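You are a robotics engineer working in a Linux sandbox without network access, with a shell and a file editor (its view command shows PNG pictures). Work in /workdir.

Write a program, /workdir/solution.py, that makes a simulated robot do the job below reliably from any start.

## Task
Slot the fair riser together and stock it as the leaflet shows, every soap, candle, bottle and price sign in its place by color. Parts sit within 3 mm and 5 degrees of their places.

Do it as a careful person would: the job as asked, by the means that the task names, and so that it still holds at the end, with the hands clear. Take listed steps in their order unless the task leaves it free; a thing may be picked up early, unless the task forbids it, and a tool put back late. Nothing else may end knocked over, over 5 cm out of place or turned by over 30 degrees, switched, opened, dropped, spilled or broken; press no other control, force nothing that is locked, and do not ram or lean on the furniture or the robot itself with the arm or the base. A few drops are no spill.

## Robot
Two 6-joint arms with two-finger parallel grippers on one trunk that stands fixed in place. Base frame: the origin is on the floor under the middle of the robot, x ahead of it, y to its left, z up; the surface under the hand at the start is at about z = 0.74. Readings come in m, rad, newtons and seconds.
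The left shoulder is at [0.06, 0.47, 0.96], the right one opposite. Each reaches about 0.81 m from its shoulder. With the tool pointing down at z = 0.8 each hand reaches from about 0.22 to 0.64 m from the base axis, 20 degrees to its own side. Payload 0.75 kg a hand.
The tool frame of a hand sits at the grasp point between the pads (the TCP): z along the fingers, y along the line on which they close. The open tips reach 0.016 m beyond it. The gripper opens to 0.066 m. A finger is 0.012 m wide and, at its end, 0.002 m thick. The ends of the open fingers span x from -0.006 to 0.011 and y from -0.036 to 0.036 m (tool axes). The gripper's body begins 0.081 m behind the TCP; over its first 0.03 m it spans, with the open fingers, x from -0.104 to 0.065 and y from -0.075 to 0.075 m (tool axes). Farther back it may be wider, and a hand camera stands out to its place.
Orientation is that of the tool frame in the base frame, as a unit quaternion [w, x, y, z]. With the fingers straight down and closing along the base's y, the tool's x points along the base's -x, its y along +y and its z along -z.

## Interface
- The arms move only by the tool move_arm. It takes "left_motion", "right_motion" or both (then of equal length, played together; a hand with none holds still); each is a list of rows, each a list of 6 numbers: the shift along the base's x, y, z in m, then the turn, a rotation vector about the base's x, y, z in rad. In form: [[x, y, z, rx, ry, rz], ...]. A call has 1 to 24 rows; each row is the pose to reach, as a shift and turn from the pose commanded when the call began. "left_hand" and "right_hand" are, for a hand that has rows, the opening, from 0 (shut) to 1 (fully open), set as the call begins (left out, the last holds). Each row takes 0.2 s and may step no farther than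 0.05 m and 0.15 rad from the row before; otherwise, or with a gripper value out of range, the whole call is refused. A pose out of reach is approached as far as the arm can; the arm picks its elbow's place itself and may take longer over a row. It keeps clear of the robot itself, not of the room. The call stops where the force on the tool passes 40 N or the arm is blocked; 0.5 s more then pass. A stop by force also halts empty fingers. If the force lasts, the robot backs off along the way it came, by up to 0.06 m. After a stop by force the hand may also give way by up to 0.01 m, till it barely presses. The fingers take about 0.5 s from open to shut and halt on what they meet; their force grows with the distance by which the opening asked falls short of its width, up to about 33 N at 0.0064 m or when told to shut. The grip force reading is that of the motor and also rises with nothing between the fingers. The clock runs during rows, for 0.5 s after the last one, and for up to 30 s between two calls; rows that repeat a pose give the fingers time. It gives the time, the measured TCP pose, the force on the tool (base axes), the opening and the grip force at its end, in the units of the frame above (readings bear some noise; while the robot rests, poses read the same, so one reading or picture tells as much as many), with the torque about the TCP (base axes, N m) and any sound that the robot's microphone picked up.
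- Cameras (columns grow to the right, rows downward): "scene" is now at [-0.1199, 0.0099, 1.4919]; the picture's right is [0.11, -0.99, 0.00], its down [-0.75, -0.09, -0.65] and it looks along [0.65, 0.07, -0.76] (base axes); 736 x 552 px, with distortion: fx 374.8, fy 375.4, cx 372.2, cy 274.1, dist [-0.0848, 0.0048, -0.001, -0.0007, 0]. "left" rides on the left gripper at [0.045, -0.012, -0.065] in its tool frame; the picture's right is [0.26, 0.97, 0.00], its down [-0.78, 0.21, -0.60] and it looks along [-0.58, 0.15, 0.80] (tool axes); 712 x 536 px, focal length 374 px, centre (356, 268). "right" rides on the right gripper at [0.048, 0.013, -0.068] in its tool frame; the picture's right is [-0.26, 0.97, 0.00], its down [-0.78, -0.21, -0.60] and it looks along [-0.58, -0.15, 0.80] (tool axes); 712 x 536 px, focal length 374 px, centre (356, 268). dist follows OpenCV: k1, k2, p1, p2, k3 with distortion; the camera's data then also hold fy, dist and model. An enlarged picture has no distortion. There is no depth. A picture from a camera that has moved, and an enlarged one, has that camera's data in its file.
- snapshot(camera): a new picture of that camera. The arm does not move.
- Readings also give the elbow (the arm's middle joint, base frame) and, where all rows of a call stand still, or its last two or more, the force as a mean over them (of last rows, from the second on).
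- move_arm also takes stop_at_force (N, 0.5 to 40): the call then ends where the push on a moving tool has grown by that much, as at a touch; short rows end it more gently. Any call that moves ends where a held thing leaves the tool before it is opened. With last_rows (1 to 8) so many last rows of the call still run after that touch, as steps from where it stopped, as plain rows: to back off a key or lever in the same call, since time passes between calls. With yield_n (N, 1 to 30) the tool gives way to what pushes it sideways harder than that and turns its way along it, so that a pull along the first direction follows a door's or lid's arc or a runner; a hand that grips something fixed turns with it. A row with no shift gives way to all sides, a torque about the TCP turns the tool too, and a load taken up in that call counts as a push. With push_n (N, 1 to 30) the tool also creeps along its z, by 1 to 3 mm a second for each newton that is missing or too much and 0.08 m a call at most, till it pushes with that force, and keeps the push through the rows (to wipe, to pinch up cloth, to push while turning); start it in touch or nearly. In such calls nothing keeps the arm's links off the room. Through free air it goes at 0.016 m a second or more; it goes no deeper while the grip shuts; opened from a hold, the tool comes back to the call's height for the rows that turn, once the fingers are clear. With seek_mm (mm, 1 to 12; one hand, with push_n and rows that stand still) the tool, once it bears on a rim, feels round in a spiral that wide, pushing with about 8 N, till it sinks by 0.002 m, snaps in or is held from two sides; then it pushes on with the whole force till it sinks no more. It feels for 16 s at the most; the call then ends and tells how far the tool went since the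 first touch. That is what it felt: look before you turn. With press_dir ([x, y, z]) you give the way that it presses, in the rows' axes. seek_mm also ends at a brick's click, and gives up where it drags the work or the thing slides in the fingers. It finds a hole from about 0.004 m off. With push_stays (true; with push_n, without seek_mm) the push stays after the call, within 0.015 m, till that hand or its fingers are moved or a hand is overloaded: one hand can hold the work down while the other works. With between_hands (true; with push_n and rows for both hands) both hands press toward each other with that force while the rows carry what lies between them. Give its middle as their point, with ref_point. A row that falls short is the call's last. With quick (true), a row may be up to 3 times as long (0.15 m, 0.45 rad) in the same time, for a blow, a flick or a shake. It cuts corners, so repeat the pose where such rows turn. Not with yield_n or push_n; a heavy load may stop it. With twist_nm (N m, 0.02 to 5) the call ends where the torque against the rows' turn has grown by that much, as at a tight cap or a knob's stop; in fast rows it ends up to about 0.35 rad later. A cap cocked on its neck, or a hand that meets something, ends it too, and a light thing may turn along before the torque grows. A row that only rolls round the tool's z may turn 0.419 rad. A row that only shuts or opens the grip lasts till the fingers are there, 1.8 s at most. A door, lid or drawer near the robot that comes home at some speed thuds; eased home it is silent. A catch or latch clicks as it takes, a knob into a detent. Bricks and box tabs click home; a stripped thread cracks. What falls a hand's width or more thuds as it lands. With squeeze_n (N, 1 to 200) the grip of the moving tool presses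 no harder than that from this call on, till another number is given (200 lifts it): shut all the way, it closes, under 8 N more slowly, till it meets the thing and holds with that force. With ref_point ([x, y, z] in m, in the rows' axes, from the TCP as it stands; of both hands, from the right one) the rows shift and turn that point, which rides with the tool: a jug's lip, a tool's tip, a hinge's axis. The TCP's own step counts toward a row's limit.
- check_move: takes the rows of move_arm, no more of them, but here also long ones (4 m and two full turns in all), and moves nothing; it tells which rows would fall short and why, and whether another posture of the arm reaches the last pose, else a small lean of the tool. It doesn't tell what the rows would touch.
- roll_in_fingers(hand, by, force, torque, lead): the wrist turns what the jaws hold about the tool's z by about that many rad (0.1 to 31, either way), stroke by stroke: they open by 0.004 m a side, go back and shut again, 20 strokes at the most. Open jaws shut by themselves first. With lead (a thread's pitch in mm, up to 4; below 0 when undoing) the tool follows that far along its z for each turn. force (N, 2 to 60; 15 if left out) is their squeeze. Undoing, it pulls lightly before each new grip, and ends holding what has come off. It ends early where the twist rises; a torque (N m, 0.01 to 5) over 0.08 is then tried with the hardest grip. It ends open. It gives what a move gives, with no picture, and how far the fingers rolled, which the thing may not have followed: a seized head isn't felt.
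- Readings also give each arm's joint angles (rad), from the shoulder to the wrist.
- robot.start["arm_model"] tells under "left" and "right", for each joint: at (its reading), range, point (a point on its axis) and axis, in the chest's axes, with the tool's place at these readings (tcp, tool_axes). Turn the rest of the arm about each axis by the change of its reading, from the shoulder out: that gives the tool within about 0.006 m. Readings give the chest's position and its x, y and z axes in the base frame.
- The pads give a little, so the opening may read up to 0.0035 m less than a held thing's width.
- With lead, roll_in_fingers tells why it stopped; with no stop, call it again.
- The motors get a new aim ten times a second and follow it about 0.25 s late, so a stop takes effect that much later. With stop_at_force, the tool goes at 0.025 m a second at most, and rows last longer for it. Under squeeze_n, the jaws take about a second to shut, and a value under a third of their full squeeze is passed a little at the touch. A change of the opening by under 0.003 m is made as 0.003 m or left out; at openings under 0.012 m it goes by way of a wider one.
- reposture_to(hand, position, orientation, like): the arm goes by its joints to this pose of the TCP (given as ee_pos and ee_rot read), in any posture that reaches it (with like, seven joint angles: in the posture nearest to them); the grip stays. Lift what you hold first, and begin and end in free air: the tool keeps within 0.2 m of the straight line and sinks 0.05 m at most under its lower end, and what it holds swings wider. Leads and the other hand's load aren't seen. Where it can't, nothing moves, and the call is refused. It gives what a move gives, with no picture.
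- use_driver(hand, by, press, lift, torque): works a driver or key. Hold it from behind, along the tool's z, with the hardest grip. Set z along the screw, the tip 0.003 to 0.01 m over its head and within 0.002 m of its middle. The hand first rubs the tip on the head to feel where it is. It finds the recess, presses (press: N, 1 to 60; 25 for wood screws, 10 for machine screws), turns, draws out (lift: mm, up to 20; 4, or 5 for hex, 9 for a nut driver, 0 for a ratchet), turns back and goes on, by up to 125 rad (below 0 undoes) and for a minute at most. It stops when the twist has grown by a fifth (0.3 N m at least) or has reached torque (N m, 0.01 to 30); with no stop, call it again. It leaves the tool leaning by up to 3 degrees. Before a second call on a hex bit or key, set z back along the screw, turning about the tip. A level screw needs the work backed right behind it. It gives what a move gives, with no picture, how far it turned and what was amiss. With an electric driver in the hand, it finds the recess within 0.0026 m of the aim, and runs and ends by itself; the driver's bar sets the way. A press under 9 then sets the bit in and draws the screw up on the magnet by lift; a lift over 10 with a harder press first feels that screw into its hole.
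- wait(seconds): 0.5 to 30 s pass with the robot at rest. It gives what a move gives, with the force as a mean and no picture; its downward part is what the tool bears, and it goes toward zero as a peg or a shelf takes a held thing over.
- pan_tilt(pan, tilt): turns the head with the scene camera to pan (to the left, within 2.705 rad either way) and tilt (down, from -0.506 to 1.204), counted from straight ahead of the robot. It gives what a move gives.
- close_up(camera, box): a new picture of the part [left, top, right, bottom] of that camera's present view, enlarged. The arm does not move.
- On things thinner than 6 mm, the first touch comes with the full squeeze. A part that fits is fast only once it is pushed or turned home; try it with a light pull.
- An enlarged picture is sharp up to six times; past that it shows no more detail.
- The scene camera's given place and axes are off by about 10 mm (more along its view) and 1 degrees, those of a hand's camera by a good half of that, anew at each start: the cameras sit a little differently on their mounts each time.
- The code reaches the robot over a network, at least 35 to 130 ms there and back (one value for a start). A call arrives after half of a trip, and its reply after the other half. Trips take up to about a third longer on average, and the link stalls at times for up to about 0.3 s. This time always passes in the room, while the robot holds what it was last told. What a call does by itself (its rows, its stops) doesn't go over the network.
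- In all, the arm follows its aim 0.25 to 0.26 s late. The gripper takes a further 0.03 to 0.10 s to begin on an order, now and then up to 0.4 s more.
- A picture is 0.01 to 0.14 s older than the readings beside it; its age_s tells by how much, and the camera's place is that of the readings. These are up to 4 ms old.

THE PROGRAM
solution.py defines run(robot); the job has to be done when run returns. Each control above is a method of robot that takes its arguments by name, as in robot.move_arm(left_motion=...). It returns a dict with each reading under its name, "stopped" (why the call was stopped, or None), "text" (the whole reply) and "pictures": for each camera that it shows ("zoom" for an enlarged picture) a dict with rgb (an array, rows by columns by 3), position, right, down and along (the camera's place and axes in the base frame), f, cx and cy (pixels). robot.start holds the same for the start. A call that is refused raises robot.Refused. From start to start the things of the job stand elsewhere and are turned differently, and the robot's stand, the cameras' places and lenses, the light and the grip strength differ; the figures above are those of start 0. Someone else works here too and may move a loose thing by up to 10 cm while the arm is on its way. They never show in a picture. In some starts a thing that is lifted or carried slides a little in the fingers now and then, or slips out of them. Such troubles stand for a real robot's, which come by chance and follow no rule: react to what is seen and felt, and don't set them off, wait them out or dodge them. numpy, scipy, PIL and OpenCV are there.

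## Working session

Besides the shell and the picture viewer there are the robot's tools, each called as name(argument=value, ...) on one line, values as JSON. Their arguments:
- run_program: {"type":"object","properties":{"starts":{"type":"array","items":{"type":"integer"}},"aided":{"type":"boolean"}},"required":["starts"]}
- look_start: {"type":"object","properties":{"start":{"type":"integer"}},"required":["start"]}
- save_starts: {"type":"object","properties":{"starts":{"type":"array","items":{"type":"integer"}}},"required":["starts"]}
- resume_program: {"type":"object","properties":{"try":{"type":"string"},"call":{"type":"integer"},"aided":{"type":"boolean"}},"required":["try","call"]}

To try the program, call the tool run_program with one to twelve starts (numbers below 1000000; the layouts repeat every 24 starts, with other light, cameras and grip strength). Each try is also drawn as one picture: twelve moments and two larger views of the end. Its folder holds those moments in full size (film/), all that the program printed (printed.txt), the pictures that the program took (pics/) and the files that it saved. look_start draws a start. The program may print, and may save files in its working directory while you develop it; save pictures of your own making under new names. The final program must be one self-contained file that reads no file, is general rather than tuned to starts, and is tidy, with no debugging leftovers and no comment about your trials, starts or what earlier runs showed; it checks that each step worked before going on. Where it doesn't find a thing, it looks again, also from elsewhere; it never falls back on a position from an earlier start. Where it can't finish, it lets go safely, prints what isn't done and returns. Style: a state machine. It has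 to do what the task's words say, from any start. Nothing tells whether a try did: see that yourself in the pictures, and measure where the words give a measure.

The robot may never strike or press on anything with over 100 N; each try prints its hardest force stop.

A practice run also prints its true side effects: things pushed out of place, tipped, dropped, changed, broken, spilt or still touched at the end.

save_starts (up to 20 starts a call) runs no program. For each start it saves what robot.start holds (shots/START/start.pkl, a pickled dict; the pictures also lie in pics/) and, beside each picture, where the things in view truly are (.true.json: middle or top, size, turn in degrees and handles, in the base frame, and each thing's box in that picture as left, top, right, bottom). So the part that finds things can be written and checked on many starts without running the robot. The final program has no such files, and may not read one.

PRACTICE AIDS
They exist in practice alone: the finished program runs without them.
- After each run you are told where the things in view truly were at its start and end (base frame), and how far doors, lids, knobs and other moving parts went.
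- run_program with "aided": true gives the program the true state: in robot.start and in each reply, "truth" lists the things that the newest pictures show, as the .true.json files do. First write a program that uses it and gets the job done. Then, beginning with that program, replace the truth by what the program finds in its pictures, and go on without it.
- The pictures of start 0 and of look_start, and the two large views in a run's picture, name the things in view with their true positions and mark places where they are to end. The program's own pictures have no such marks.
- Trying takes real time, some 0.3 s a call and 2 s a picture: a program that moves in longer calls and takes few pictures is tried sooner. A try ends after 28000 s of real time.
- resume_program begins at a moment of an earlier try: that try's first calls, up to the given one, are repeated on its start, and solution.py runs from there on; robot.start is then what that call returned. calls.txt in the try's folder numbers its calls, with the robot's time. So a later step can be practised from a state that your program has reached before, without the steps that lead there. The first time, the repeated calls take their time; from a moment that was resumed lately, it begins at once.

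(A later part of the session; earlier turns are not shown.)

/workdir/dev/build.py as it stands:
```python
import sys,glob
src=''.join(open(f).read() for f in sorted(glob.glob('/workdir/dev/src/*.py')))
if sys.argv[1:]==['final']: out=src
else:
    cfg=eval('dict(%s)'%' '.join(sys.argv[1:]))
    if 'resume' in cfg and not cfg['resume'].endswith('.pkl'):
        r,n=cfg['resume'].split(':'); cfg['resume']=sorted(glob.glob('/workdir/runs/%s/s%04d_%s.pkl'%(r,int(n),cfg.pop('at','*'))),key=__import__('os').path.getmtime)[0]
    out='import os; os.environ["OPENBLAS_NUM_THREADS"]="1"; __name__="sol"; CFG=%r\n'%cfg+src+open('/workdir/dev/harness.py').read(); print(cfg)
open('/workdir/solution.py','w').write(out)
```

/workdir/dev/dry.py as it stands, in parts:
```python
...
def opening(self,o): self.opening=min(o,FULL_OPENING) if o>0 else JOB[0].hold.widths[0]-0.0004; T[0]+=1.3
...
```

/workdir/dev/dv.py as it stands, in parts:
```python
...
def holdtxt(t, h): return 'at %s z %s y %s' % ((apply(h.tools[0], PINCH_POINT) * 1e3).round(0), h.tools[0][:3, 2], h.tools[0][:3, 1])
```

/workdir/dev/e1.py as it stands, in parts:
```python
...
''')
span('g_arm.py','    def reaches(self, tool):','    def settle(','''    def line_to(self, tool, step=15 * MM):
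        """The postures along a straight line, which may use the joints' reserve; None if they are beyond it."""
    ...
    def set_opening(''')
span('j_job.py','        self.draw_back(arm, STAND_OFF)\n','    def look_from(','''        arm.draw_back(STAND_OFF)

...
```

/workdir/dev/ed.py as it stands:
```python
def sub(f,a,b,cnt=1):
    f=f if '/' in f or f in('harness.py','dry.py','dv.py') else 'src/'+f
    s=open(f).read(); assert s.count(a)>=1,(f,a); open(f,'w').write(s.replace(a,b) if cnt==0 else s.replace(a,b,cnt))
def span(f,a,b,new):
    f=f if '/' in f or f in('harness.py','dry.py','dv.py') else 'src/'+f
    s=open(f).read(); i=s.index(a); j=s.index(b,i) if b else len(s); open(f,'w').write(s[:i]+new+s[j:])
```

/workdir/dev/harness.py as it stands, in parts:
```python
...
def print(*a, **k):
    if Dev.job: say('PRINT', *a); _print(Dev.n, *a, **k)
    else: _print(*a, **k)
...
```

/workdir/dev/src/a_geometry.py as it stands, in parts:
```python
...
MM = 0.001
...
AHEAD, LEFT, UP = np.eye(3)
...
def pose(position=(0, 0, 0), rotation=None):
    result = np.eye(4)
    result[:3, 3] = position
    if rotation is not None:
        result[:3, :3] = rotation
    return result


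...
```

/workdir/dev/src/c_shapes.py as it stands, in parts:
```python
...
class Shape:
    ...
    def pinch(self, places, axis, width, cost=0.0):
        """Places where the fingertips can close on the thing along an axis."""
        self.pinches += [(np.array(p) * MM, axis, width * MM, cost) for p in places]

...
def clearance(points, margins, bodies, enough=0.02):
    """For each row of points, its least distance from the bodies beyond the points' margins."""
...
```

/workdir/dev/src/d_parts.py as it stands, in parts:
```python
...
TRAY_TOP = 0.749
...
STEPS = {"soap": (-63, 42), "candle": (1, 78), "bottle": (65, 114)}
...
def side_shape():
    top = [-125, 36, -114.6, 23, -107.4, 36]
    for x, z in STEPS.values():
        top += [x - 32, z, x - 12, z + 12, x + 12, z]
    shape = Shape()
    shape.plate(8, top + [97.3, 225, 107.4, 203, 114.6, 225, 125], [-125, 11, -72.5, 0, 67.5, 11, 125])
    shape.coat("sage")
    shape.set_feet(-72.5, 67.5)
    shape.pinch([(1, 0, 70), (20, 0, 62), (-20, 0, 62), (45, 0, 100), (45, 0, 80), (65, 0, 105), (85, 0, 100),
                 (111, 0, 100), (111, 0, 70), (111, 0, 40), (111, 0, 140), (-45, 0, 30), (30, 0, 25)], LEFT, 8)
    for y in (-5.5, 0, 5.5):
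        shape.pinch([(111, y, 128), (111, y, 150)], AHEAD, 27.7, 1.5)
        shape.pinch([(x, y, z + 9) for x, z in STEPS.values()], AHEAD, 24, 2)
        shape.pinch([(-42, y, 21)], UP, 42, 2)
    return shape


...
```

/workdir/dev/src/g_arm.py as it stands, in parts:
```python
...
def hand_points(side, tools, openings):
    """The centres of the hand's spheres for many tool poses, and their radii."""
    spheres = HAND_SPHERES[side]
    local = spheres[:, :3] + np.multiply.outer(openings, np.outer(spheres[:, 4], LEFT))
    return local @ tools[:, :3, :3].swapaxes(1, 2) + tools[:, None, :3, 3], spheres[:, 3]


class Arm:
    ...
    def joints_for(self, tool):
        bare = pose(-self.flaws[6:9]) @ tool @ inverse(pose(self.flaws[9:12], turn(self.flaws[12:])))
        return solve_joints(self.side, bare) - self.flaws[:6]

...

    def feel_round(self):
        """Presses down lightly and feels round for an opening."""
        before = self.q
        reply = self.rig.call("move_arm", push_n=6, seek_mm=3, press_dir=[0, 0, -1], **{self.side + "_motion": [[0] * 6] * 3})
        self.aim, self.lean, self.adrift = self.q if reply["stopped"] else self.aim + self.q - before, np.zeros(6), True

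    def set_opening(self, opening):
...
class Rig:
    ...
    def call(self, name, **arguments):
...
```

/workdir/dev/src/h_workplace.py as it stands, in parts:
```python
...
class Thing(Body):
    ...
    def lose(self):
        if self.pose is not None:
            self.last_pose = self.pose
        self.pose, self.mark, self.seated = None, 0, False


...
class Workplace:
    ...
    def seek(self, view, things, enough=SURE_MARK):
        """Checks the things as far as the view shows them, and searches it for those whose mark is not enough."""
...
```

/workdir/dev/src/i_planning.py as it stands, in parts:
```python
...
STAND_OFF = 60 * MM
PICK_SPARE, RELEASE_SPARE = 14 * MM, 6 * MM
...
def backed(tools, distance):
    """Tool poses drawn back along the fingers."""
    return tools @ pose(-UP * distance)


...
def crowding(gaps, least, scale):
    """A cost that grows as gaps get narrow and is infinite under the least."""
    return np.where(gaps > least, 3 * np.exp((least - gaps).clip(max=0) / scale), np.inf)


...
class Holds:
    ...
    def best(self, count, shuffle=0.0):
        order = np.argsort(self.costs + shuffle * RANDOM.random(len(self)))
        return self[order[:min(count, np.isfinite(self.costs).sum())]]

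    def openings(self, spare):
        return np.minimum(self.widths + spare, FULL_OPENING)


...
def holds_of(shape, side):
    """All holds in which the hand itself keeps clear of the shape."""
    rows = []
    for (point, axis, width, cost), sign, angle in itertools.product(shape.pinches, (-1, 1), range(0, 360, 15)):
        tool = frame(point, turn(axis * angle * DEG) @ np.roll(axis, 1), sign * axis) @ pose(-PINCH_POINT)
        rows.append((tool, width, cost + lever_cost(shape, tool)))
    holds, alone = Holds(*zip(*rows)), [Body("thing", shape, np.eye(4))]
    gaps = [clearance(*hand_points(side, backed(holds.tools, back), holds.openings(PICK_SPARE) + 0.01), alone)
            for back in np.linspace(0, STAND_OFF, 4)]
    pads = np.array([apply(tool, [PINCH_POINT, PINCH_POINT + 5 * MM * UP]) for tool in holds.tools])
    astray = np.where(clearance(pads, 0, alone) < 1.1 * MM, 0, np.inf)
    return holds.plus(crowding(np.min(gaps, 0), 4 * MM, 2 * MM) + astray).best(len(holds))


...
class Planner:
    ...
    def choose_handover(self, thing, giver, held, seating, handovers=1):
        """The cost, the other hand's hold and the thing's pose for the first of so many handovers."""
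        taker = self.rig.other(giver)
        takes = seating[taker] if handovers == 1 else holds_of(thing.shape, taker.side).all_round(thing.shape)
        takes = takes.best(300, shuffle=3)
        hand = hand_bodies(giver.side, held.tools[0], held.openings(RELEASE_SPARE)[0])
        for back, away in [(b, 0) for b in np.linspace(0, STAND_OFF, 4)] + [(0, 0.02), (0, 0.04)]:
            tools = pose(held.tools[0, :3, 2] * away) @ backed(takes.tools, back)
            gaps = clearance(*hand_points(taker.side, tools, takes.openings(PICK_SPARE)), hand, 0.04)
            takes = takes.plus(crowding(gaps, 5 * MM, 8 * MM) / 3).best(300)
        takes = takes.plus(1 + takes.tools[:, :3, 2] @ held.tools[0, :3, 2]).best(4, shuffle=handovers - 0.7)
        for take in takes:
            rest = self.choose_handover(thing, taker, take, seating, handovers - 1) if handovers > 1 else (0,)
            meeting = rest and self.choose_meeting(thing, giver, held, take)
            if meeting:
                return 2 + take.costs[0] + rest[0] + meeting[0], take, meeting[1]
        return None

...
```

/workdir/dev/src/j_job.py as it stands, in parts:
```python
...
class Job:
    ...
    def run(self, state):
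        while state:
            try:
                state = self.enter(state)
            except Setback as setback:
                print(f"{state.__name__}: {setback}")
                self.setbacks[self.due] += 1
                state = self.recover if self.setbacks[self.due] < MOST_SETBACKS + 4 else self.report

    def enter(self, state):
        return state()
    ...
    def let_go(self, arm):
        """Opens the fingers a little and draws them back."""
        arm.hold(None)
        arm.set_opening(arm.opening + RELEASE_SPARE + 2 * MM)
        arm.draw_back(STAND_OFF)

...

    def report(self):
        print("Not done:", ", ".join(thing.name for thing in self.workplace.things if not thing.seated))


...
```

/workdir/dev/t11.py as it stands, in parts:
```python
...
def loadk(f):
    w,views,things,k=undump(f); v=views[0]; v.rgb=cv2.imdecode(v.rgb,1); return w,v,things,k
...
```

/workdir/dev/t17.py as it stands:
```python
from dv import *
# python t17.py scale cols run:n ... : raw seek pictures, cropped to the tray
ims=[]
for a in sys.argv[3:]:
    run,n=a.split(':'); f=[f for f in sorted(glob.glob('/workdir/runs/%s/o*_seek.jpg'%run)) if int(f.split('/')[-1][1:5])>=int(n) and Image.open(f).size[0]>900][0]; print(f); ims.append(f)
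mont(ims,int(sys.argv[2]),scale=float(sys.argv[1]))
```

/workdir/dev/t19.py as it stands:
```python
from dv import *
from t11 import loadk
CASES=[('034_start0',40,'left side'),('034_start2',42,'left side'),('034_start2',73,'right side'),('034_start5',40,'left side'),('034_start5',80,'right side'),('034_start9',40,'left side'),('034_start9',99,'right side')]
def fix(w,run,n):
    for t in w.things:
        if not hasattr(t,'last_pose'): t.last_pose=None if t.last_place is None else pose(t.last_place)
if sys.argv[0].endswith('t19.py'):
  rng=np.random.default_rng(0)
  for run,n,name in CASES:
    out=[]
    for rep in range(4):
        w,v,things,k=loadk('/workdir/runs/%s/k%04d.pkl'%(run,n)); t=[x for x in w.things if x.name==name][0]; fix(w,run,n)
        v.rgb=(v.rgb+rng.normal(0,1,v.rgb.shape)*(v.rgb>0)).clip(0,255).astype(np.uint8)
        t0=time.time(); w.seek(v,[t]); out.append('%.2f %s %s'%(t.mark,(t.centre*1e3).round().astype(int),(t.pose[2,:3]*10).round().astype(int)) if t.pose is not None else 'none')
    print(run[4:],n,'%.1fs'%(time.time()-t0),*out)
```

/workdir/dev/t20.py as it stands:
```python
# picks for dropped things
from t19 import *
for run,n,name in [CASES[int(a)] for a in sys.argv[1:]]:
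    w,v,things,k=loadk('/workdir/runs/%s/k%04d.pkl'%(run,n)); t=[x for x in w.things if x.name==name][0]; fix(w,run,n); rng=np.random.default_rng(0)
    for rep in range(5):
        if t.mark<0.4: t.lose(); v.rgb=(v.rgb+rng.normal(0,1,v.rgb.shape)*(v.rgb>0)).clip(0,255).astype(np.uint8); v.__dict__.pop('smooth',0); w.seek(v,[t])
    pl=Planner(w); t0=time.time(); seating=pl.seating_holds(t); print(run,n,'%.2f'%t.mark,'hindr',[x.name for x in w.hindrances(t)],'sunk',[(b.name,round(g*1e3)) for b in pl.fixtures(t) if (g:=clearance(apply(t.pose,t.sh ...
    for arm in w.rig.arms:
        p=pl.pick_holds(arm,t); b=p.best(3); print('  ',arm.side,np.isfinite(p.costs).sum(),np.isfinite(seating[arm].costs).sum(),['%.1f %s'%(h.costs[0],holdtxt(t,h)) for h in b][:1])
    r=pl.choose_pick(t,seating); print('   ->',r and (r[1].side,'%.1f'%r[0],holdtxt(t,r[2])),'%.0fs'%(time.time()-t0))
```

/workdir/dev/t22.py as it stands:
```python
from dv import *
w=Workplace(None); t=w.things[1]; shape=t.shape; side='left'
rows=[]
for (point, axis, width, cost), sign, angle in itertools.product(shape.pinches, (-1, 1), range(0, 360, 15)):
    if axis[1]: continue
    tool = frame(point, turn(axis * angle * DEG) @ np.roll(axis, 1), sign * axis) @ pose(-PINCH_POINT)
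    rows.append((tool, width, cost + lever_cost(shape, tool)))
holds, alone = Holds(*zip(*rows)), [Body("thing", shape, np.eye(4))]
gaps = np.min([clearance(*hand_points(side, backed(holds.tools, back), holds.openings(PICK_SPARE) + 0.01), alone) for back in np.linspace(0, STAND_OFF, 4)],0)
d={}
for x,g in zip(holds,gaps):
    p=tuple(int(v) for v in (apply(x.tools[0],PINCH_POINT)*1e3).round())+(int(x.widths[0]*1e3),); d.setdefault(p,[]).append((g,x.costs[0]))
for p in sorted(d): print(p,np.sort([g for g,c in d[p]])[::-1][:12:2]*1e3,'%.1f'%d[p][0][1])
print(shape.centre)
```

```bash
cd /workdir/dev; python - <<'E'
from ed import *
sub('d_parts.py','''        shape.pinch([(111, y, 128), (111, y, 150)], AHEAD, 27.7, 1.5)
        shape.pinch([(x, y, z + 9) for x, z in STEPS.values()], AHEAD, 24, 2)
        shape.pinch([(-42, y, 21)], UP, 42, 2)
''','''        shape.pinch([(111, y, 135), (111, y, 150)], AHEAD, 27.7, 1.5)
        shape.pinch([(x, y, z + 11.8) for x, z in STEPS.values()], AHEAD, 24, 1)
''')
sub('d_parts.py','''(111, 0, 140), (-45, 0, 30), (30, 0, 25)], LEFT, 8)''','''(111, 0, 140), (-45, 0, 30), (30, 0, 25)], LEFT, 8)
    shape.pinch([(65, 0, 120), (-63, 0, 45), (-20, 0, 8), (10, 0, 8), (40, 0, 8), (85, 0, 19)], LEFT, 8, 2)''')
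E
python t22.py | head -0; python t20.py 1 2 3 4 5 6
```

```text
034_start2 42 0.44 hindr [] sunk [('right side', 0), ('header', -1), ('bench', 1)]
   left 66 82 ['0.7 at [20.  0. 62.] z [ 0.71  0.   -0.71] y [0. 1. 0.]']
   right 11 0 ['2.3 at [-20.   0.  62.] z [ 0.97  0.   -0.26] y [ 0. -1.  0.]']
   -> ('left', '2.0', 'at [20.  0. 62.] z [ 0.5   0.   -0.87] y [0. 1. 0.]') 1s
034_start2 73 0.24 hindr [] sunk [('left side', -4), ('white bottle', -3)]
   left 0 25 []
   right 8 2 ['5.9 at [111.  -6. 150.] z [0.   0.97 0.26] y [-1.  0.  0.]']
   -> ('right', '11.6', 'at [111.  -6. 150.] z [0.   0.97 0.26] y [-1.  0.  0.]') 1s
034_start5 40 0.60 hindr [] sunk [('base', 0), ('right side', -1), ('header', 2), ('bench', 2)]
   left 9 102 ['5.7 at [111.   6. 150.] z [ 0.   -0.87  0.5 ] y [1. 0. 0.]']
   right 5 0 ['3.2 at [ 45.   0. 100.] z [ 0.26  0.   -0.97] y [ 0. -1.  0.]']
   -> ('right', '9.7', 'at [111.   6. 150.] z [ 0.   -0.87 -0.5 ] y [-1.  0.  0.]') 1s
034_start5 80 0.53 hindr [] sunk [('base', -1), ('left side', -3), ('bench', 0)]
   left 14 42 ['4.8 at [111.   6. 150.] z [ 0. -1.  0.] y [1. 0. 0.]']
   right 32 37 ['3.1 at [ 65.   0. 105.] z [ 0.71  0.   -0.71] y [ 0. -1.  0.]']
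   -> ('right', '4.8', 'at [ 65.   0. 105.] z [ 0.71  0.   -0.71] y [ 0. -1.  0.]') 1s
034_start9 40 0.53 hindr [] sunk [('header', 1), ('bench', 3)]
   left 0 59 []
   right 0 0 []
   -> None 1s
034_start9 99 0.42 hindr [] sunk []
   left 0 92 []
   right 0 0 []
   -> None 1sException ignored on flushing sys.stdout:
BrokenPipeError: [Errno 32] Broken pipe
```

```bash
cd /workdir/dev; python t21.py 5 6; python t17.py 0.5 1 034_start9:40 034_start9:99
```

```text
034_start9 40 [[ 0.88  0.    0.47  0.52]
 [-0.43 -0.41  0.81  0.04]
 [ 0.19 -0.91 -0.36  0.81]
 [ 0.    0.    0.    1.  ]] bench [0.51 0.26 0.75]
left 353 11 14 15 11
    at [-20.   0.   8.] z [0.87 0.   0.5 ] y [0. 1. 0.] base -18.7
    at [-63.   0.  45.] z [0.71 0.   0.71] y [ 0. -1.  0.] bench -23.5
    at [-20.   0.   8.] z [0.71 0.   0.71] y [ 0. -1.  0.] header -24.4
    at [-63.   0.  45.] z [0.71 0.   0.71] y [0. 1. 0.] bench -25.9
    at [-63.   0.  45.] z [0.87 0.   0.5 ] y [ 0. -1.  0.] bench -26.0
    at [-20.   0.   8.] z [0.71 0.   0.71] y [0. 1. 0.] header -26.8
right 353 32 45 48 28
    at [40.  0.  8.] z [0.71 0.   0.71] y [ 0. -1.  0.] right side -10.3
    at [10.  0.  8.] z [0.71 0.   0.71] y [ 0. -1.  0.] bench -12.7
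    at [40.  0.  8.] z [-0.26  0.    0.97] y [ 0. -1.  0.] right side -13.9
    at [10.  0.  8.] z [-0.26  0.    0.97] y [0. 1. 0.] right side -14.4
    at [85.  0. 19.] z [-0.26  0.    0.97] y [ 0. -1.  0.] right side -14.8
    at [85.  0. 19.] z [-0.26  0.    0.97] y [0. 1. 0.] right side -14.9
034_start9 99 [[ 0.99 -0.01  0.15  0.51]
 [-0.15 -0.25  0.96  0.08]
 [ 0.03 -0.97 -0.25  0.82]
 [ 0.    0.    0.    1.  ]] bench [0.51 0.26 0.75]
left 353 24 36 45 21
    at [-63.   0.  45.] z [0.97 0.   0.26] y [ 0. -1.  0.] bench -11.1
    at [-45.   0.  30.] z [0.71 0.   0.71] y [0. 1. 0.] header -12.4
    at [-63.   0.  45.] z [0.87 0.   0.5 ] y [0. 1. 0.] pink soap -13.6
    at [-63.   0.  45.] z [0.97 0.   0.26] y [0. 1. 0.] pink soap -13.6
    at [-63.   0.  45.] z [0.87 0.   0.5 ] y [ 0. -1.  0.] rail -13.7
    at [-63.   0.  45.] z [0.71 0.   0.71] y [0. 1. 0.] rail -14.1
right 353 16 36 33 15
    at [40.  0.  8.] z [0. 0. 1.] y [ 0. -1.  0.] header -6.5
    at [40.  0.  8.] z [0. 0. 1.] y [0. 1. 0.] header -6.7
    at [10.  0.  8.] z [0. 0. 1.] y [ 0. -1.  0.] header -7.4
    at [10.  0.  8.] z [0. 0. 1.] y [0. 1. 0.] header -7.7
    at [-20.   0.   8.] z [0. 0. 1.] y [0. 1. 0.] header -7.8
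    at [-20.   0.   8.] z [0. 0. 1.] y [ 0. -1.  0.] header -8.0
/workdir/runs/034_start9/o0040_seek.jpg
/workdir/runs/034_start9/o0099_seek.jpg
```

View /workdir/v/a.png

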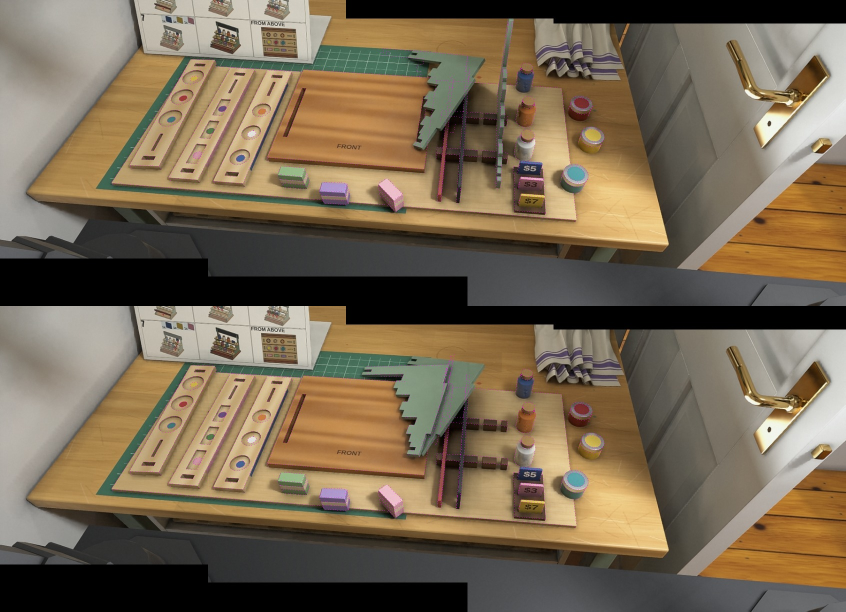

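```bash
cd /workdir/dev; cat > t23.py <<'E'
from t19 import *
run,n,name=CASES[5]
w,v,things,k=loadk('/workdir/runs/%s/k%04d.pkl'%(run,n)); t=[x for x in w.things if x.name==name][0]; fix(w,run,n); rng=np.random.default_rng(0)
for rep in range(5):
    if t.mark<0.4: t.lose(); v.rgb=(v.rgb+rng.normal(0,1,v.rgb.shape)*(v.rgb>0)).clip(0,255).astype(np.uint8); v.__dict__.pop('smooth',0); w.seek(v,[t])
for arm in w.rig.arms:
    h=holds_of(t.shape,arm.side); h=h[h.widths<0.026]; h=h[h.widths>0.02]; print(len(h))
    for x in h[:8]: print(holdtxt(t,x),'%.1f'%x.costs[0],arm.joints_for(t.pose@x.tools[0]))
E
python t23.py
```

```text
0
0
```

```bash
cd /workdir/dev; python t22.py | grep -E '24\)|135' | grep -v ', -\?5,'
```

```text
(-63, -6, 54, 24) [2.62 1.3  0.83 0.67 0.67 0.22] 1.1
(-63, 0, 54, 24) [0.67 0.67 0.67 0.67 0.67 0.67] 1.1
(-63, 6, 54, 24) [2.62 1.3  0.83 0.67 0.67 0.67] 1.1
(1, -6, 90, 24) [2.62 1.3  0.83 0.67 0.67 0.22] 1.3
(1, 0, 90, 24) [0.67 0.67 0.67 0.67 0.67 0.67] 1.3
(1, 6, 90, 24) [2.62 1.3  0.83 0.67 0.67 0.67] 1.3
(65, -6, 126, 24) [2.62 1.3  0.97 0.97 0.97 0.22] 2.3
(65, 0, 126, 24) [0.97 0.97 0.97 0.97 0.97 0.97] 2.3
(65, 6, 126, 24) [2.62 1.3  0.97 0.97 0.97 0.97] 2.3
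(111, -6, 135, 27) [3.33 3.33 3.33 3.33 3.33 2.62] 3.2
(111, 0, 135, 27) [3.33 3.33 3.33 3.33 2.71 2.6 ] 3.2
(111, 6, 135, 27) [3.33 3.33 3.33 3.33 3.33 3.33] 3.2
```

```bash
cd /workdir/dev; python - <<'E'
from ed import *
sub('i_planning.py','''    gaps = [clearance(*hand_points(side, backed(holds.tools, back), holds.openings(PICK_SPARE) + 0.01), alone)
            for back in np.linspace(0, STAND_OFF, 4)]
''','''    gaps = [[clearance(*hand_points(side, backed(holds.tools, back), holds.openings(PICK_SPARE) + wider), alone)
             for back in np.linspace(0, STAND_OFF, 4)] for wider in (0, 10 * MM)]
''')
sub('i_planning.py','crowding(np.min(gaps, 0), 4 * MM, 2 * MM) + astray','crowding(np.min(gaps, 1).max(0), 4 * MM, 2 * MM) + astray')
sub('d_parts.py','z + 11.8) for x, z in STEPS.values()], AHEAD, 24, 1)','z + 10.5) for x, z in STEPS.values()], AHEAD, 24, 2)')
sub('d_parts.py','''
    shape.pinch([(65, 0, 120), (-63, 0, 45), (-20, 0, 8), (10, 0, 8), (40, 0, 8), (85, 0, 19)], LEFT, 8, 2)''','''
    shape.pinch([(65, 0, 120), (10, 0, 8), (40, 0, 8)], LEFT, 8, 2)''')
E
python t20.py 1 2 3 4 5 6
```

```text
034_start2 42 0.44 hindr [] sunk [('right side', 0), ('header', -1), ('bench', 1)]
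   left 52 87 ['0.7 at [20.  0. 62.] z [ 0.71  0.   -0.71] y [0. 1. 0.]']
   right 6 0 ['2.3 at [-20.   0.  62.] z [ 0.97  0.   -0.26] y [ 0. -1.  0.]']
   -> ('left', '2.0', 'at [20.  0. 62.] z [ 0.5   0.   -0.87] y [0. 1. 0.]') 1s
034_start2 73 0.24 hindr [] sunk [('left side', -4), ('white bottle', -3)]
   left 0 22 []
   right 13 0 ['5.1 at [111.  -6. 135.] z [0.   0.97 0.26] y [-1.  0.  0.]']
   -> ('right', '11.3', 'at [111.  -6. 135.] z [0.   0.87 0.5 ] y [-1.  0.  0.]') 1s
034_start5 40 0.60 hindr [] sunk [('base', 0), ('right side', -1), ('header', 2), ('bench', 2)]
   left 12 111 ['5.6 at [111.   6. 135.] z [ 0.   -0.97  0.26] y [-1.  0.  0.]']
   right 9 0 ['3.2 at [ 45.   0. 100.] z [ 0.26  0.   -0.97] y [ 0. -1.  0.]']
   -> ('right', '9.7', 'at [111.   6. 150.] z [ 0.   -0.87 -0.5 ] y [-1.  0.  0.]') 1s
034_start5 80 0.53 hindr [] sunk [('base', -1), ('left side', -3), ('bench', 0)]
   left 23 50 ['4.8 at [111.   6. 150.] z [ 0. -1.  0.] y [1. 0. 0.]']
   right 42 46 ['3.1 at [ 65.   0. 105.] z [ 0.71  0.   -0.71] y [ 0. -1.  0.]']
   -> ('right', '4.8', 'at [ 65.   0. 105.] z [ 0.71  0.   -0.71] y [ 0. -1.  0.]') 1s
034_start9 40 0.53 hindr [] sunk [('header', 1), ('bench', 3)]
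   left 0 69 []
   right 0 0 []
   -> None 1s
034_start9 99 0.42 hindr [] sunk []
   left 0 95 []
   right 0 0 []
   -> None 1s
```

```bash
cd /workdir/dev; python t23.py | head -12; python t21.py 5 | tail -14 | head -7
```

```text
0
0
034_start9 40 [[ 0.88  0.    0.47  0.52]
 [-0.43 -0.41  0.81  0.04]
 [ 0.19 -0.91 -0.36  0.81]
 [ 0.    0.    0.    1.  ]] bench [0.51 0.26 0.75]
left 323 2 3 6 2
    at [-45.   0.  30.] z [0.71 0.   0.71] y [0. 1. 0.] header -27.5
    at [-45.   0.  30.] z [0.71 0.   0.71] y [ 0. -1.  0.] header -32.8
```

```bash
cd /workdir/dev; sed -i 's/ + 0.01), alone)/), alone)/' t22.py; python t22.py | grep -E '24\)|135' | grep -v ', -\?5,'
```

```text
(-63, -6, 52, 24) [3.62 3.02 2.31 2.14 1.78 1.54] 2.1
(-63, 0, 52, 24) [3.02 2.31 2.31 2.31 2.21 2.14] 2.1
(-63, 6, 52, 24) [3.62 3.02 2.34 2.21 1.79 1.64] 2.1
(1, -6, 88, 24) [3.62 3.02 2.31 2.14 1.78 1.54] 2.3
(1, 0, 88, 24) [3.02 2.31 2.31 2.31 2.21 2.14] 2.3
(1, 6, 88, 24) [3.62 3.02 2.34 2.21 1.79 1.64] 2.3
(65, -6, 124, 24) [3.62 3.02 2.61 2.14 1.78 1.54] 3.2
(65, -6, 125, 24) [ -5.84 -12.82] 3.2
(65, 0, 124, 24) [3.02 2.61 2.49 2.34 2.21 2.14] 3.2
(65, 0, 125, 24) [  2.34  -2.   -12.97] 3.2
(65, 6, 124, 24) [3.62 3.02 2.61 2.21 1.79 1.64] 3.2
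(65, 6, 125, 24) [  0.3   -2.   -12.82] 3.2
(111, -6, 135, 27) [7.26 5.82 5.82 5.82 5.82 5.82] 3.2
(111, 0, 135, 27) [7.26 5.82 5.82 5.82 5.82 5.52] 3.2
(111, 6, 135, 27) [7.26 5.96 5.82 5.82 5.82 5.82] 3.2
```

```bash
cd /workdir/dev; python - <<'E'
from ed import *
sub('i_planning.py','crowding(np.min(gaps, 1).max(0), 4 * MM, 2 * MM) + astray','2.7 * crowding(np.min(gaps, 1).max(0), 2 * MM, 2 * MM) + astray')
sub('d_parts.py','z + 10.5) for x, z in STEPS.values()], AHEAD, 24, 2)','z + 11.5) for x, z in STEPS.values()], AHEAD, 24, 1)')
E
python t20.py 2 5 6
```

```text
034_start2 73 0.24 hindr [] sunk [('left side', -4), ('white bottle', -3)]
   left 0 57 []
   right 43 0 ['4.4 at [-63.  -6.  54.] z [0. 1. 0.] y [-1.  0.  0.]']
   -> ('right', '11.7', 'at [111.  -6. 150.] z [0.   0.97 0.26] y [-1.  0.  0.]') 2s
034_start9 40 0.53 hindr [] sunk [('header', 1), ('bench', 3)]
   left 12 132 ['4.2 at [-63.  -6.  54.] z [ 0.    0.97 -0.26] y [-1.  0.  0.]']
   right 0 0 []
   -> ('left', '10.5', 'at [-63.  -6.  54.] z [ 0.    0.97 -0.26] y [-1.  0.  0.]') 1s
034_start9 99 0.42 hindr [] sunk []
   left 51 137 ['3.5 at [-63.  -6.  54.] z [ 0.    0.97 -0.26] y [-1.  0.  0.]']
   right 0 4 []
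   -> ('left', '11.9', 'at [-63.  -6.  54.] z [ 0.    0.97 -0.26] y [-1.  0.  0.]') 1s
```

```bash
cd /workdir/dev; head -30 src/a_geometry.py; python - <<'E'
from ed import *
sub('d_parts.py','z + 11.5) for x, z in STEPS.values()], AHEAD, 24, 1)','z + 11.5) for x, z in STEPS.values()], AHEAD, 24, 4)')
sub('j_job.py','''else self.report

    def enter''','''else self.give_up

    def enter''')
sub('j_job.py','''    def report(self):
''','''    def give_up(self):
        """Lowers whatever is still held till it touches something, and lets it go there."""
        for arm in self.rig.arms:
            with suppress(Setback):
                if arm.load:
                    arm.touch_down()
                    self.let_go(arm)
        return self.report

    def report(self):
''')
sub('g_arm.py','''    def feel_round(self):
        """Presses down lightly and feels round for an opening."""
        before = self.q
        reply = self.rig.call("move_arm", push_n=6, seek_mm=3, press_dir=[0, 0, -1], **{self.side + "_motion": [[0] * 6] * 3})
        self.aim, self.lean, self.adrift = self.q if reply["stopped"] else self.aim + self.q - before, np.zeros(6), True
''','''    def move_by_feel(self, rows, **options):
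        """Leaves it to the robot's sense of force where the rows end."""
        before = self.q
        reply = self.rig.call("move_arm", **options, **{self.side + "_motion": rows})
        self.aim, self.lean, self.adrift = self.q if reply["stopped"] else self.aim + self.q - before, np.zeros(6), True

    def feel_round(self):
        self.move_by_feel([[0] * 6] * 3, push_n=6, seek_mm=3, press_dir=[0, 0, -1])

    def touch_down(self):
        self.move_by_feel([[0, 0, -depth, 0, 0, 0] for depth in np.linspace(0.01, self.pose[2, 3] - TRAY_TOP, 24).tolist()],
                          stop_at_force=8)
''')
E
cat dryall.sh; tail -25 dry.py
```

```text
"""Slots the fair riser together and stocks it as the leaflet shows."""
import heapq
import itertools
from collections import Counter, namedtuple
from functools import cache, cached_property, partial

import cv2
import numpy as np
from scipy.sparse.csgraph import shortest_path
from scipy.spatial import ConvexHull
from scipy.spatial.distance import cdist
from scipy.spatial.transform import Rotation

MM = 0.001
DEG = np.pi / 180
AHEAD, LEFT, UP = np.eye(3)


# ---------------------------------------------------------------- poses

def unit(v):
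    v = np.asarray(v, float)
    return v / np.linalg.norm(v)


def turn(vector):
    return cv2.Rodrigues(np.asarray(vector, float).reshape(3, 1))[0]


def turn_vector(rotation):
(timeout 570 python dry.py $(seq 0 2 23) > d1.txt 2>&1 &) ; timeout 570 python dry.py $(seq 1 2 23) > d2.txt 2>&1; while pgrep -f "python dry.py" >/dev/null; do sleep 1; done; cat d1.txt d2.txt | sort -n | sed 's/set_down/s/g; s/put_away/P/g; s/ t/t/g; s/ | / /g; s/ sim / /; s/ cpu [0-9]*//'
def enter(self,state):
    n=state.__name__
    B0=self.workplace.base.pose; r=state()
    if n=='plan' and (not LOG or self.thing is not LAST[0]): LOG.append('\n  '*V+'| '+''.join(x[:2] for x in self.thing.name.split())); LAST[0]=self.thing
    if n=='tow':
        LOG.append('t')
        if r==self.tow:
            h=self.hold.tools[0]; p0=apply(B0@h,PINCH_POINT); p1=apply(self.arm.pose,PINCH_POINT); u=unit((p0-B0[:3,3])*(1,1,0)); L=0.148+TRUE_AXLE; B=B0
            for k in range(20):
                u=B[:3,:3]@unit(apply(h,PINCH_POINT)*(1,1,0)); d=(p1-p0)*(1,1,0)/20*0.85; B=twist(np.r_[d,0,0,np.cross(u,d)[2]/L],apply(B@h,PINCH_POINT))@B
            self.thing.pose=B
        if V: LOG.append(str(flattened(inverse(self.workplace.bench.pose)@self.thing.pose).round()))
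    if n=='grasp': LOG.append(self.arm.side[0].upper())
    if n in('set_down','put_away','recover','report'): LOG.append(n)
    if n=='bring': LOG.append('%.0f'%self.planner.seat_costs(self.arm,self.thing,Holds([inverse(self.arm.grip)],[self.arm.width],[0])).min())
    return r if sum(self.setbacks.values())<15 and not (V and n=='choose' and self.due is not self.workplace.base) else None
Job.enter=enter; LAST=[None]; V=int(os.environ.get('V',0)); TRUE_AXLE=float(os.environ.get('AX',0.14))
G['print']=lambda *a: LOG.append('<<'+' '.join(a)+'>>')
if sys.argv[0].endswith('dry.py'):
  for st in [int(a) for a in sys.argv[1:]] or range(24):
    job=JOB[0]=layout(st); LOG.clear(); T[0]=0; t0=time.time(); job.workplace.base.seated=job.workplace.is_home(job.workplace.base)
    for t in job.workplace.things:
        t.mark=1
        if t.pose is None: t.pose=job.workplace.seat_of(t); t.pose[2,3]=3; t.seated=True
    job.run(job.review); sys.stdout.write('%d sim %.0f cpu %.0f '%(st,T[0],time.time()-t0)+' '.join(LOG)+'\n'); sys.stdout.flush()
```

```bash
cd /workdir/dev; python - <<'E'
from ed import *
sub('a_geometry.py','from collections import Counter, namedtuple\n','from collections import Counter, namedtuple\nfrom contextlib import suppress\n')
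E
sed -i "s/    if n=='grasp': LOG.append(self.arm.side\[0\].upper())/    if n=='grasp': LOG.append(self.arm.side[0].upper()+('!' if 'side' in self.thing.name and self.hold.widths[0]>0.02 else ''))/" dry.py; bash dryall.sh | sed -E 's/(grso|puso|piso|yeca|reca|teca|blbo|whbo|orbo) [LR] [0-4]( |$)//g' | cut -c1-230
```

```text
0 1319 lesi R L! 1 risi R 1 sosh L 0 cash L 1 bosh L s L 2 he R L 1 ra R 4 blbo R s L 0 whbo R s L 0 yeca R s L 0 |blsi R 2 yesi R 1 pisi R 0
1 1399 lesi R L! 2 risi R 2 sosh L 0 cash L 0 bosh L R L 3 he R L 1 ra R 3 blbo R s L 0 whbo R s L 0 orbo R s L 0 yeca R s L 0 reca R s L 0 |teca R s L 1 blsi R L 1 yesi R 4 pisi R 2
2 1407 lesi R L! 1 risi R 3 sosh L 0 cash L 0 bosh L 1 he L 1 ra L 2 blbo R s L 0 whbo R s L 0 orbo R s L 0 yeca R s L 0 reca R s L 0 |teca R s L 0 blsi R L 1 yesi R L 1 pisi R 2
3 1377 lesi L 2 risi R L! 3 sosh L 0 cash L 0 bosh L 1 he L 1 ra L 2 blbo R s L 0 whbo R s L 0 orbo R s L 0 yeca R s L 0 reca R s L 0 |teca R s L 0 blsi R L 1 yesi R L 1 pisi R 2
4 1382 lesi R L! 1 risi R 1 sosh L 0 cash L 1 bosh L s L 1 he R L 1 ra R 4 blbo R s L 0 whbo R s L 0 yeca R s L 0 |blsi R 2 yesi R 1 pisi R 0
5 1239 lesi R L! 0 risi R 1 sosh L 0 cash L 0 bosh L 0 he L 0 ra L 2 blbo R s L 0 whbo R s L 0 yeca R s L 0 |blsi R L 1 yesi R 1 pisi R 1
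6 1288 lesi R L! 0 risi R 0 sosh L 0 cash L 0 bosh L 1 he R L 0 ra R 2 blbo R s L 0 |blsi R 0 yesi R 0 pisi R 0
7 2267 bosh L P s piso L P s grso L P s puso L P s ba Lttttttt Ltttt Lttttt Ltt Lttt Ltt lesi L 2 risi R L! 3 bosh L P s sosh L 0 cash L 0 bosh L 0 he L 1 ra L 2 blbo R s L 0 whbo R s L 0 orbo R s L 0 yeca R s L 0 reca R s L 0 |te
8 1285 lesi R L! 0 risi R 0 sosh L 0 cash L 0 bosh L 0 he R L 0 ra R 2 blbo R s L 0 whbo R s L 0 yeca R s L 0 |blsi R 1 yesi R 0 pisi R 0
9 1361 lesi L 2 risi L 0 sosh L 0 cash L 0 bosh L 0 he L 1 ra L 2 blbo R s L 0 orbo R s L 0 yeca R s L 0 reca R s L 0 |teca R s L 0 blsi R L 1 yesi L 0 pisi L 0
10 1344 lesi R L! 0 risi R 1 sosh L 0 cash L 0 bosh L 0 he L 0 ra L 2 blbo R s L 0 whbo R s L 0 yeca R s L 0 |blsi R L 1 yesi R 1 pisi R 1
11 1268 lesi L 2 risi R 2 sosh L 0 cash L 0 bosh L 0 he L 0 ra L 2 blbo R s L 0 yeca R s L 0 reca R s L 0 |blsi R L 1 yesi R 2 pisi R 1
12 1362 lesi L 2 risi L! R! 2 sosh L 0 cash L 0 bosh L 1 he L 1 ra L 2 blbo R s L 0 whbo R s L 0 orbo R s L 0 yeca R s L 0 reca R s L 0 |teca R s L 0 blsi R L 1 yesi R L 1 pisi R 2
13 1319 lesi L 2 risi L! 1 sosh L 0 cash L 0 bosh L s L 0 he L 1 ra L 2 blbo R s L 0 whbo R s L 0 orbo R s L 0 yeca R s L 0 reca R s L 0 |teca R s L 0 blsi R <<route: no wayto passthe blue sign on>> recover <<route: no wayto passt
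14 1313 lesi R L! 1 risi R 1 sosh L 0 cash L 0 bosh L 1 he L 0 ra L 2 blbo R s L 0 whbo R s L 0 yeca R s L 0 reca R s L 0 |blsi R L 1 yesi R 1 pisi R 1
15 1341 lesi R L! 1 risi R 1 sosh L 0 cash L 0 bosh L 1 he R L 1 ra R L 2 blbo R s L 0 whbo R s L 0 yeca R s L 0 reca R s L 0 |blsi R L 1 yesi R 2 pisi R 1
16 1244 lesi R L! 0 risi R 1 sosh L 0 cash L 0 bosh L s L 1 he L 0 ra L 2 blbo R s L 0 whbo R s L 0 yeca R s L 0 reca R s L 0 |blsi R L 1 yesi R 1 pisi R 1
17 1251 lesi R L! 0 risi R 0 sosh L 0 cash L P s L 1 bosh L 2 he R L 0 ra R 2 blbo R s L 0 |blsi R 0 yesi R 0 pisi R 0
18 1226 lesi R L! 0 risi R 1 sosh L 0 cash L 0 bosh L 1 he L 0 ra L 2 blbo R s L 0 whbo R s L 0 yeca R s L 0 |blsi R L 1 yesi R 1 pisi R 1
19 1335 lesi R L! 0 risi R 1 sosh L 0 cash L 0 bosh L 0 he L 0 ra L 2 blbo R s L 0 whbo R s L 0 yeca R s L 0 |blsi R L 1 yesi R 1 pisi R 1
20 1300 lesi L 2 risi R L! 4 sosh L 0 cash L 0 bosh L 0 he L 1 ra L 2 blbo R s L 0 whbo R s L 0 orbo R s L 0 yeca R s L 0 reca R s L 0 |teca R s L 0 blsi R L 1 yesi R L 1 pisi R 1
21 1315 lesi R L! 0 risi R 0 sosh L 0 cash L 0 bosh L 0 he R L 0 ra R 2 blbo R s L 0 whbo R s L 0 yeca R s L 0 |blsi R 1 yesi R 0 pisi R 0
22 1906 bosh L P s piso L P s grso L P s puso L P s ba Ltttttt Ltttttt Ltttt Ltt lesi R L! 0 risi R 1 bosh L P s sosh L 0 cash L 0 bosh L 0 he L 0 ra R 3 blbo R s L 0 whbo R s L 0 yeca R s L 0 |blsi R L 1 yesi R 1 pisi R 1
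23 1347 lesi R L! 1 risi R 1 sosh L 0 cash L 0 bosh L 0 he L 0 ra L 2 blbo R s L 0 whbo R s L 0 yeca R s L 0 |blsi R L 1 yesi R 1 pisi R 1
```

```bash
cd /workdir/dev; grep -h "APPROACH .* side" ../runs/031_*/log.txt | cut -c14-100 | sed 's/ cpu.*//' | awk '{$1="";print}' | sed 's/ y \[.*//' | sort | uniq -c | sort -rn | head -24; grep '^13' d2.txt | cut -c240-900; sed -n 1,40p dry.py
```

```text
      7  left side right at [ 45. 0. 100.] z [ 0.71 0. -0.71]
      5  left side left at [111. 6. 150.] z [ 0. -0.87 -0.5 ]
      4  right side right at [45. 0. 80.] z [ 0.71 0. -0.71]
      2  right side right at [20. 0. 62.] z [ 0.71 0. -0.71]
      1  right side right at [45. 0. 80.] z [ 0.26 0. -0.97]
      1  right side right at [20. 0. 62.] z [ 0.5 0. -0.87]
      1  right side right at [ 85. 0. 100.] z [ 0.5 0. -0.87]
      1  right side right at [ 1. 0. 70.] z [ 0.87 0. -0.5 ]
      1  right side left at [-20. 0. 62.] z [ 0.87 0. -0.5 ]
      1  right side left at [-20. 0. 62.] z [ 0.71 0. -0.71]
      1  right side left at [ 1. 0. 70.] z [ 0.71 0. -0.71]
      1  left side right at [-20. 0. 62.] z [ 0.71 0. -0.71]
      1  left side right at [ 85. 0. 100.] z [-0.97 0. -0.26]
      1  left side right at [ 45. 0. 100.] z [ 0.5 0. -0.87]
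      1  left side left at [111. 6. 150.] z [ 0. -0.97 -0.26]
      1  left side left at [111. 6. 150.] z [ 0. -0.71 -0.71]
      1  left side left at [111. 0. 150.] z [ 0. -0.87 -0.5 ]
      1  left side left at [-20. 0. 62.] z [ 0.71 0. -0.71]
      1  left side left at [ 65. 0. 105.] z [ 0.26 0. -0.97]
      1  left side left at [ 1. 0. 70.] z [ 0.71 0. -0.71]
      1  left side left at [ 1. 0. 70.] z [ 0.5 0. -0.87]
iso L 0 | grso L 1 | puso L 1 | blsi R <<route: no way to pass the blue sign on>> recover <<route: no way to pass the blue sign on>> recover L 1 | yesi R L 1 | pisi R 2
# the state machine on true layouts, without robot or pictures
from dv import *
from p4 import layout
import dv
G=dv.__dict__
rng=np.random.default_rng(1); LOG=[]; T=[0]
def sync(a):
    a.pose=a.tool_at(a.q)
    if a.load: a.load.move_to(a.pose@a.grip)
def follow(self,path,pace=0.9,rest=1,learning=0):
    q=self.q
    for g in path: T[0]+=0.2*self.rows_needed(q,g,pace); q=g
    T[0]+=0.7+0.2*rest; self.q=q+rng.normal(0,0.002,6); sync(self)
def nudge(self,s): self.q=self.joints_for(shifted(self.pose,s)); sync(self); T[0]+=1.3
def opening(self,o): self.opening=min(o,FULL_OPENING) if o>0 else JOB[0].hold.widths[0]-0.0004; T[0]+=1.3
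def jump(self,q): self.q=q; self.adrift=False; sync(self)
Arm.follow,Arm.nudge,Arm.set_opening,Arm.jump=follow,nudge,opening,jump
Rig.view=lambda *a,**k: 1
def observe(self,views,loose=(),*a,**k):
    for arm in self.rig.arms:
        if arm.load in loose: arm.load.pose=twist(np.r_[rng.normal(0,0.0003,3),rng.normal(0,0.003,3)],arm.pose[:3,3])@arm.load.pose; arm.hold(arm.load)
    return 1
Workplace.observe=observe; Workplace.panorama=lambda s:1; Workplace.seek=lambda *a,**k:None; Workplace.read_lettering=lambda *a:False; Job.lies_as_expected=lambda s:True
JOB=[None]
fp=Planner.find_path
def find_path(self,arm,goal):
    t0=time.time(); p=fp(self,arm,goal); q=np.vstack([np.linspace(a,b,20) for a,b in zip([arm.q,*p],p)])
    g=arm.gaps(q,arm.opening,self.workplace.obstacles(arm,but=arm.load),arm.load); ends=min(g[0],g[-1])
    if time.time()-t0>3 or g.min()<min(ends-0.003,0.008): LOG.append('{path %.0fs gap %.0f/%.0f}'%(time.time()-t0,g.min()*1e3,ends*1e3))
    return p
Planner.find_path=find_path
def enter(self,state):
    n=state.__name__
    B0=self.workplace.base.pose; r=state()
    if n=='plan' and (not LOG or self.thing is not LAST[0]): LOG.append('\n  '*V+'| '+''.join(x[:2] for x in self.thing.name.split())); LAST[0]=self.thing
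    if n=='tow':
        LOG.append('t')
        if r==self.tow:
            h=self.hold.tools[0]; p0=apply(B0@h,PINCH_POINT); p1=apply(self.arm.pose,PINCH_POINT); u=unit((p0-B0[:3,3])*(1,1,0)); L=0.148+TRUE_AXLE; B=B0
            for k in range(20):
```

```bash
cd /workdir/dev; python - <<'E'
from ed import *
sub('i_planning.py','''@ held.tools[0, :3, 2]).best(4, shuffle=handovers - 0.7)
        for take in takes:''','''@ held.tools[0, :3, 2])
        for take in [*takes.best(3, shuffle=handovers - 0.7), *takes.best(2, shuffle=5)]:''')
E
timeout 300 python dry.py 13 20 | sed 's/.*puso/puso/' | cut -c1-200; rm -rf src_035; cp -r src src_035; python build.py "moves=1, fits=1, most=24"; df -h /workdir | tail -1
```

```text
puso L 1 | blsi R L 1 | yesi R L 1 | pisi R 2
puso L 1 | blsi R L 1 | yesi R L 1 | pisi R 2
{'moves': 1, 'fits': 1, 'most': 24}
/dev/vda        252G   13G   69G  16% /
```

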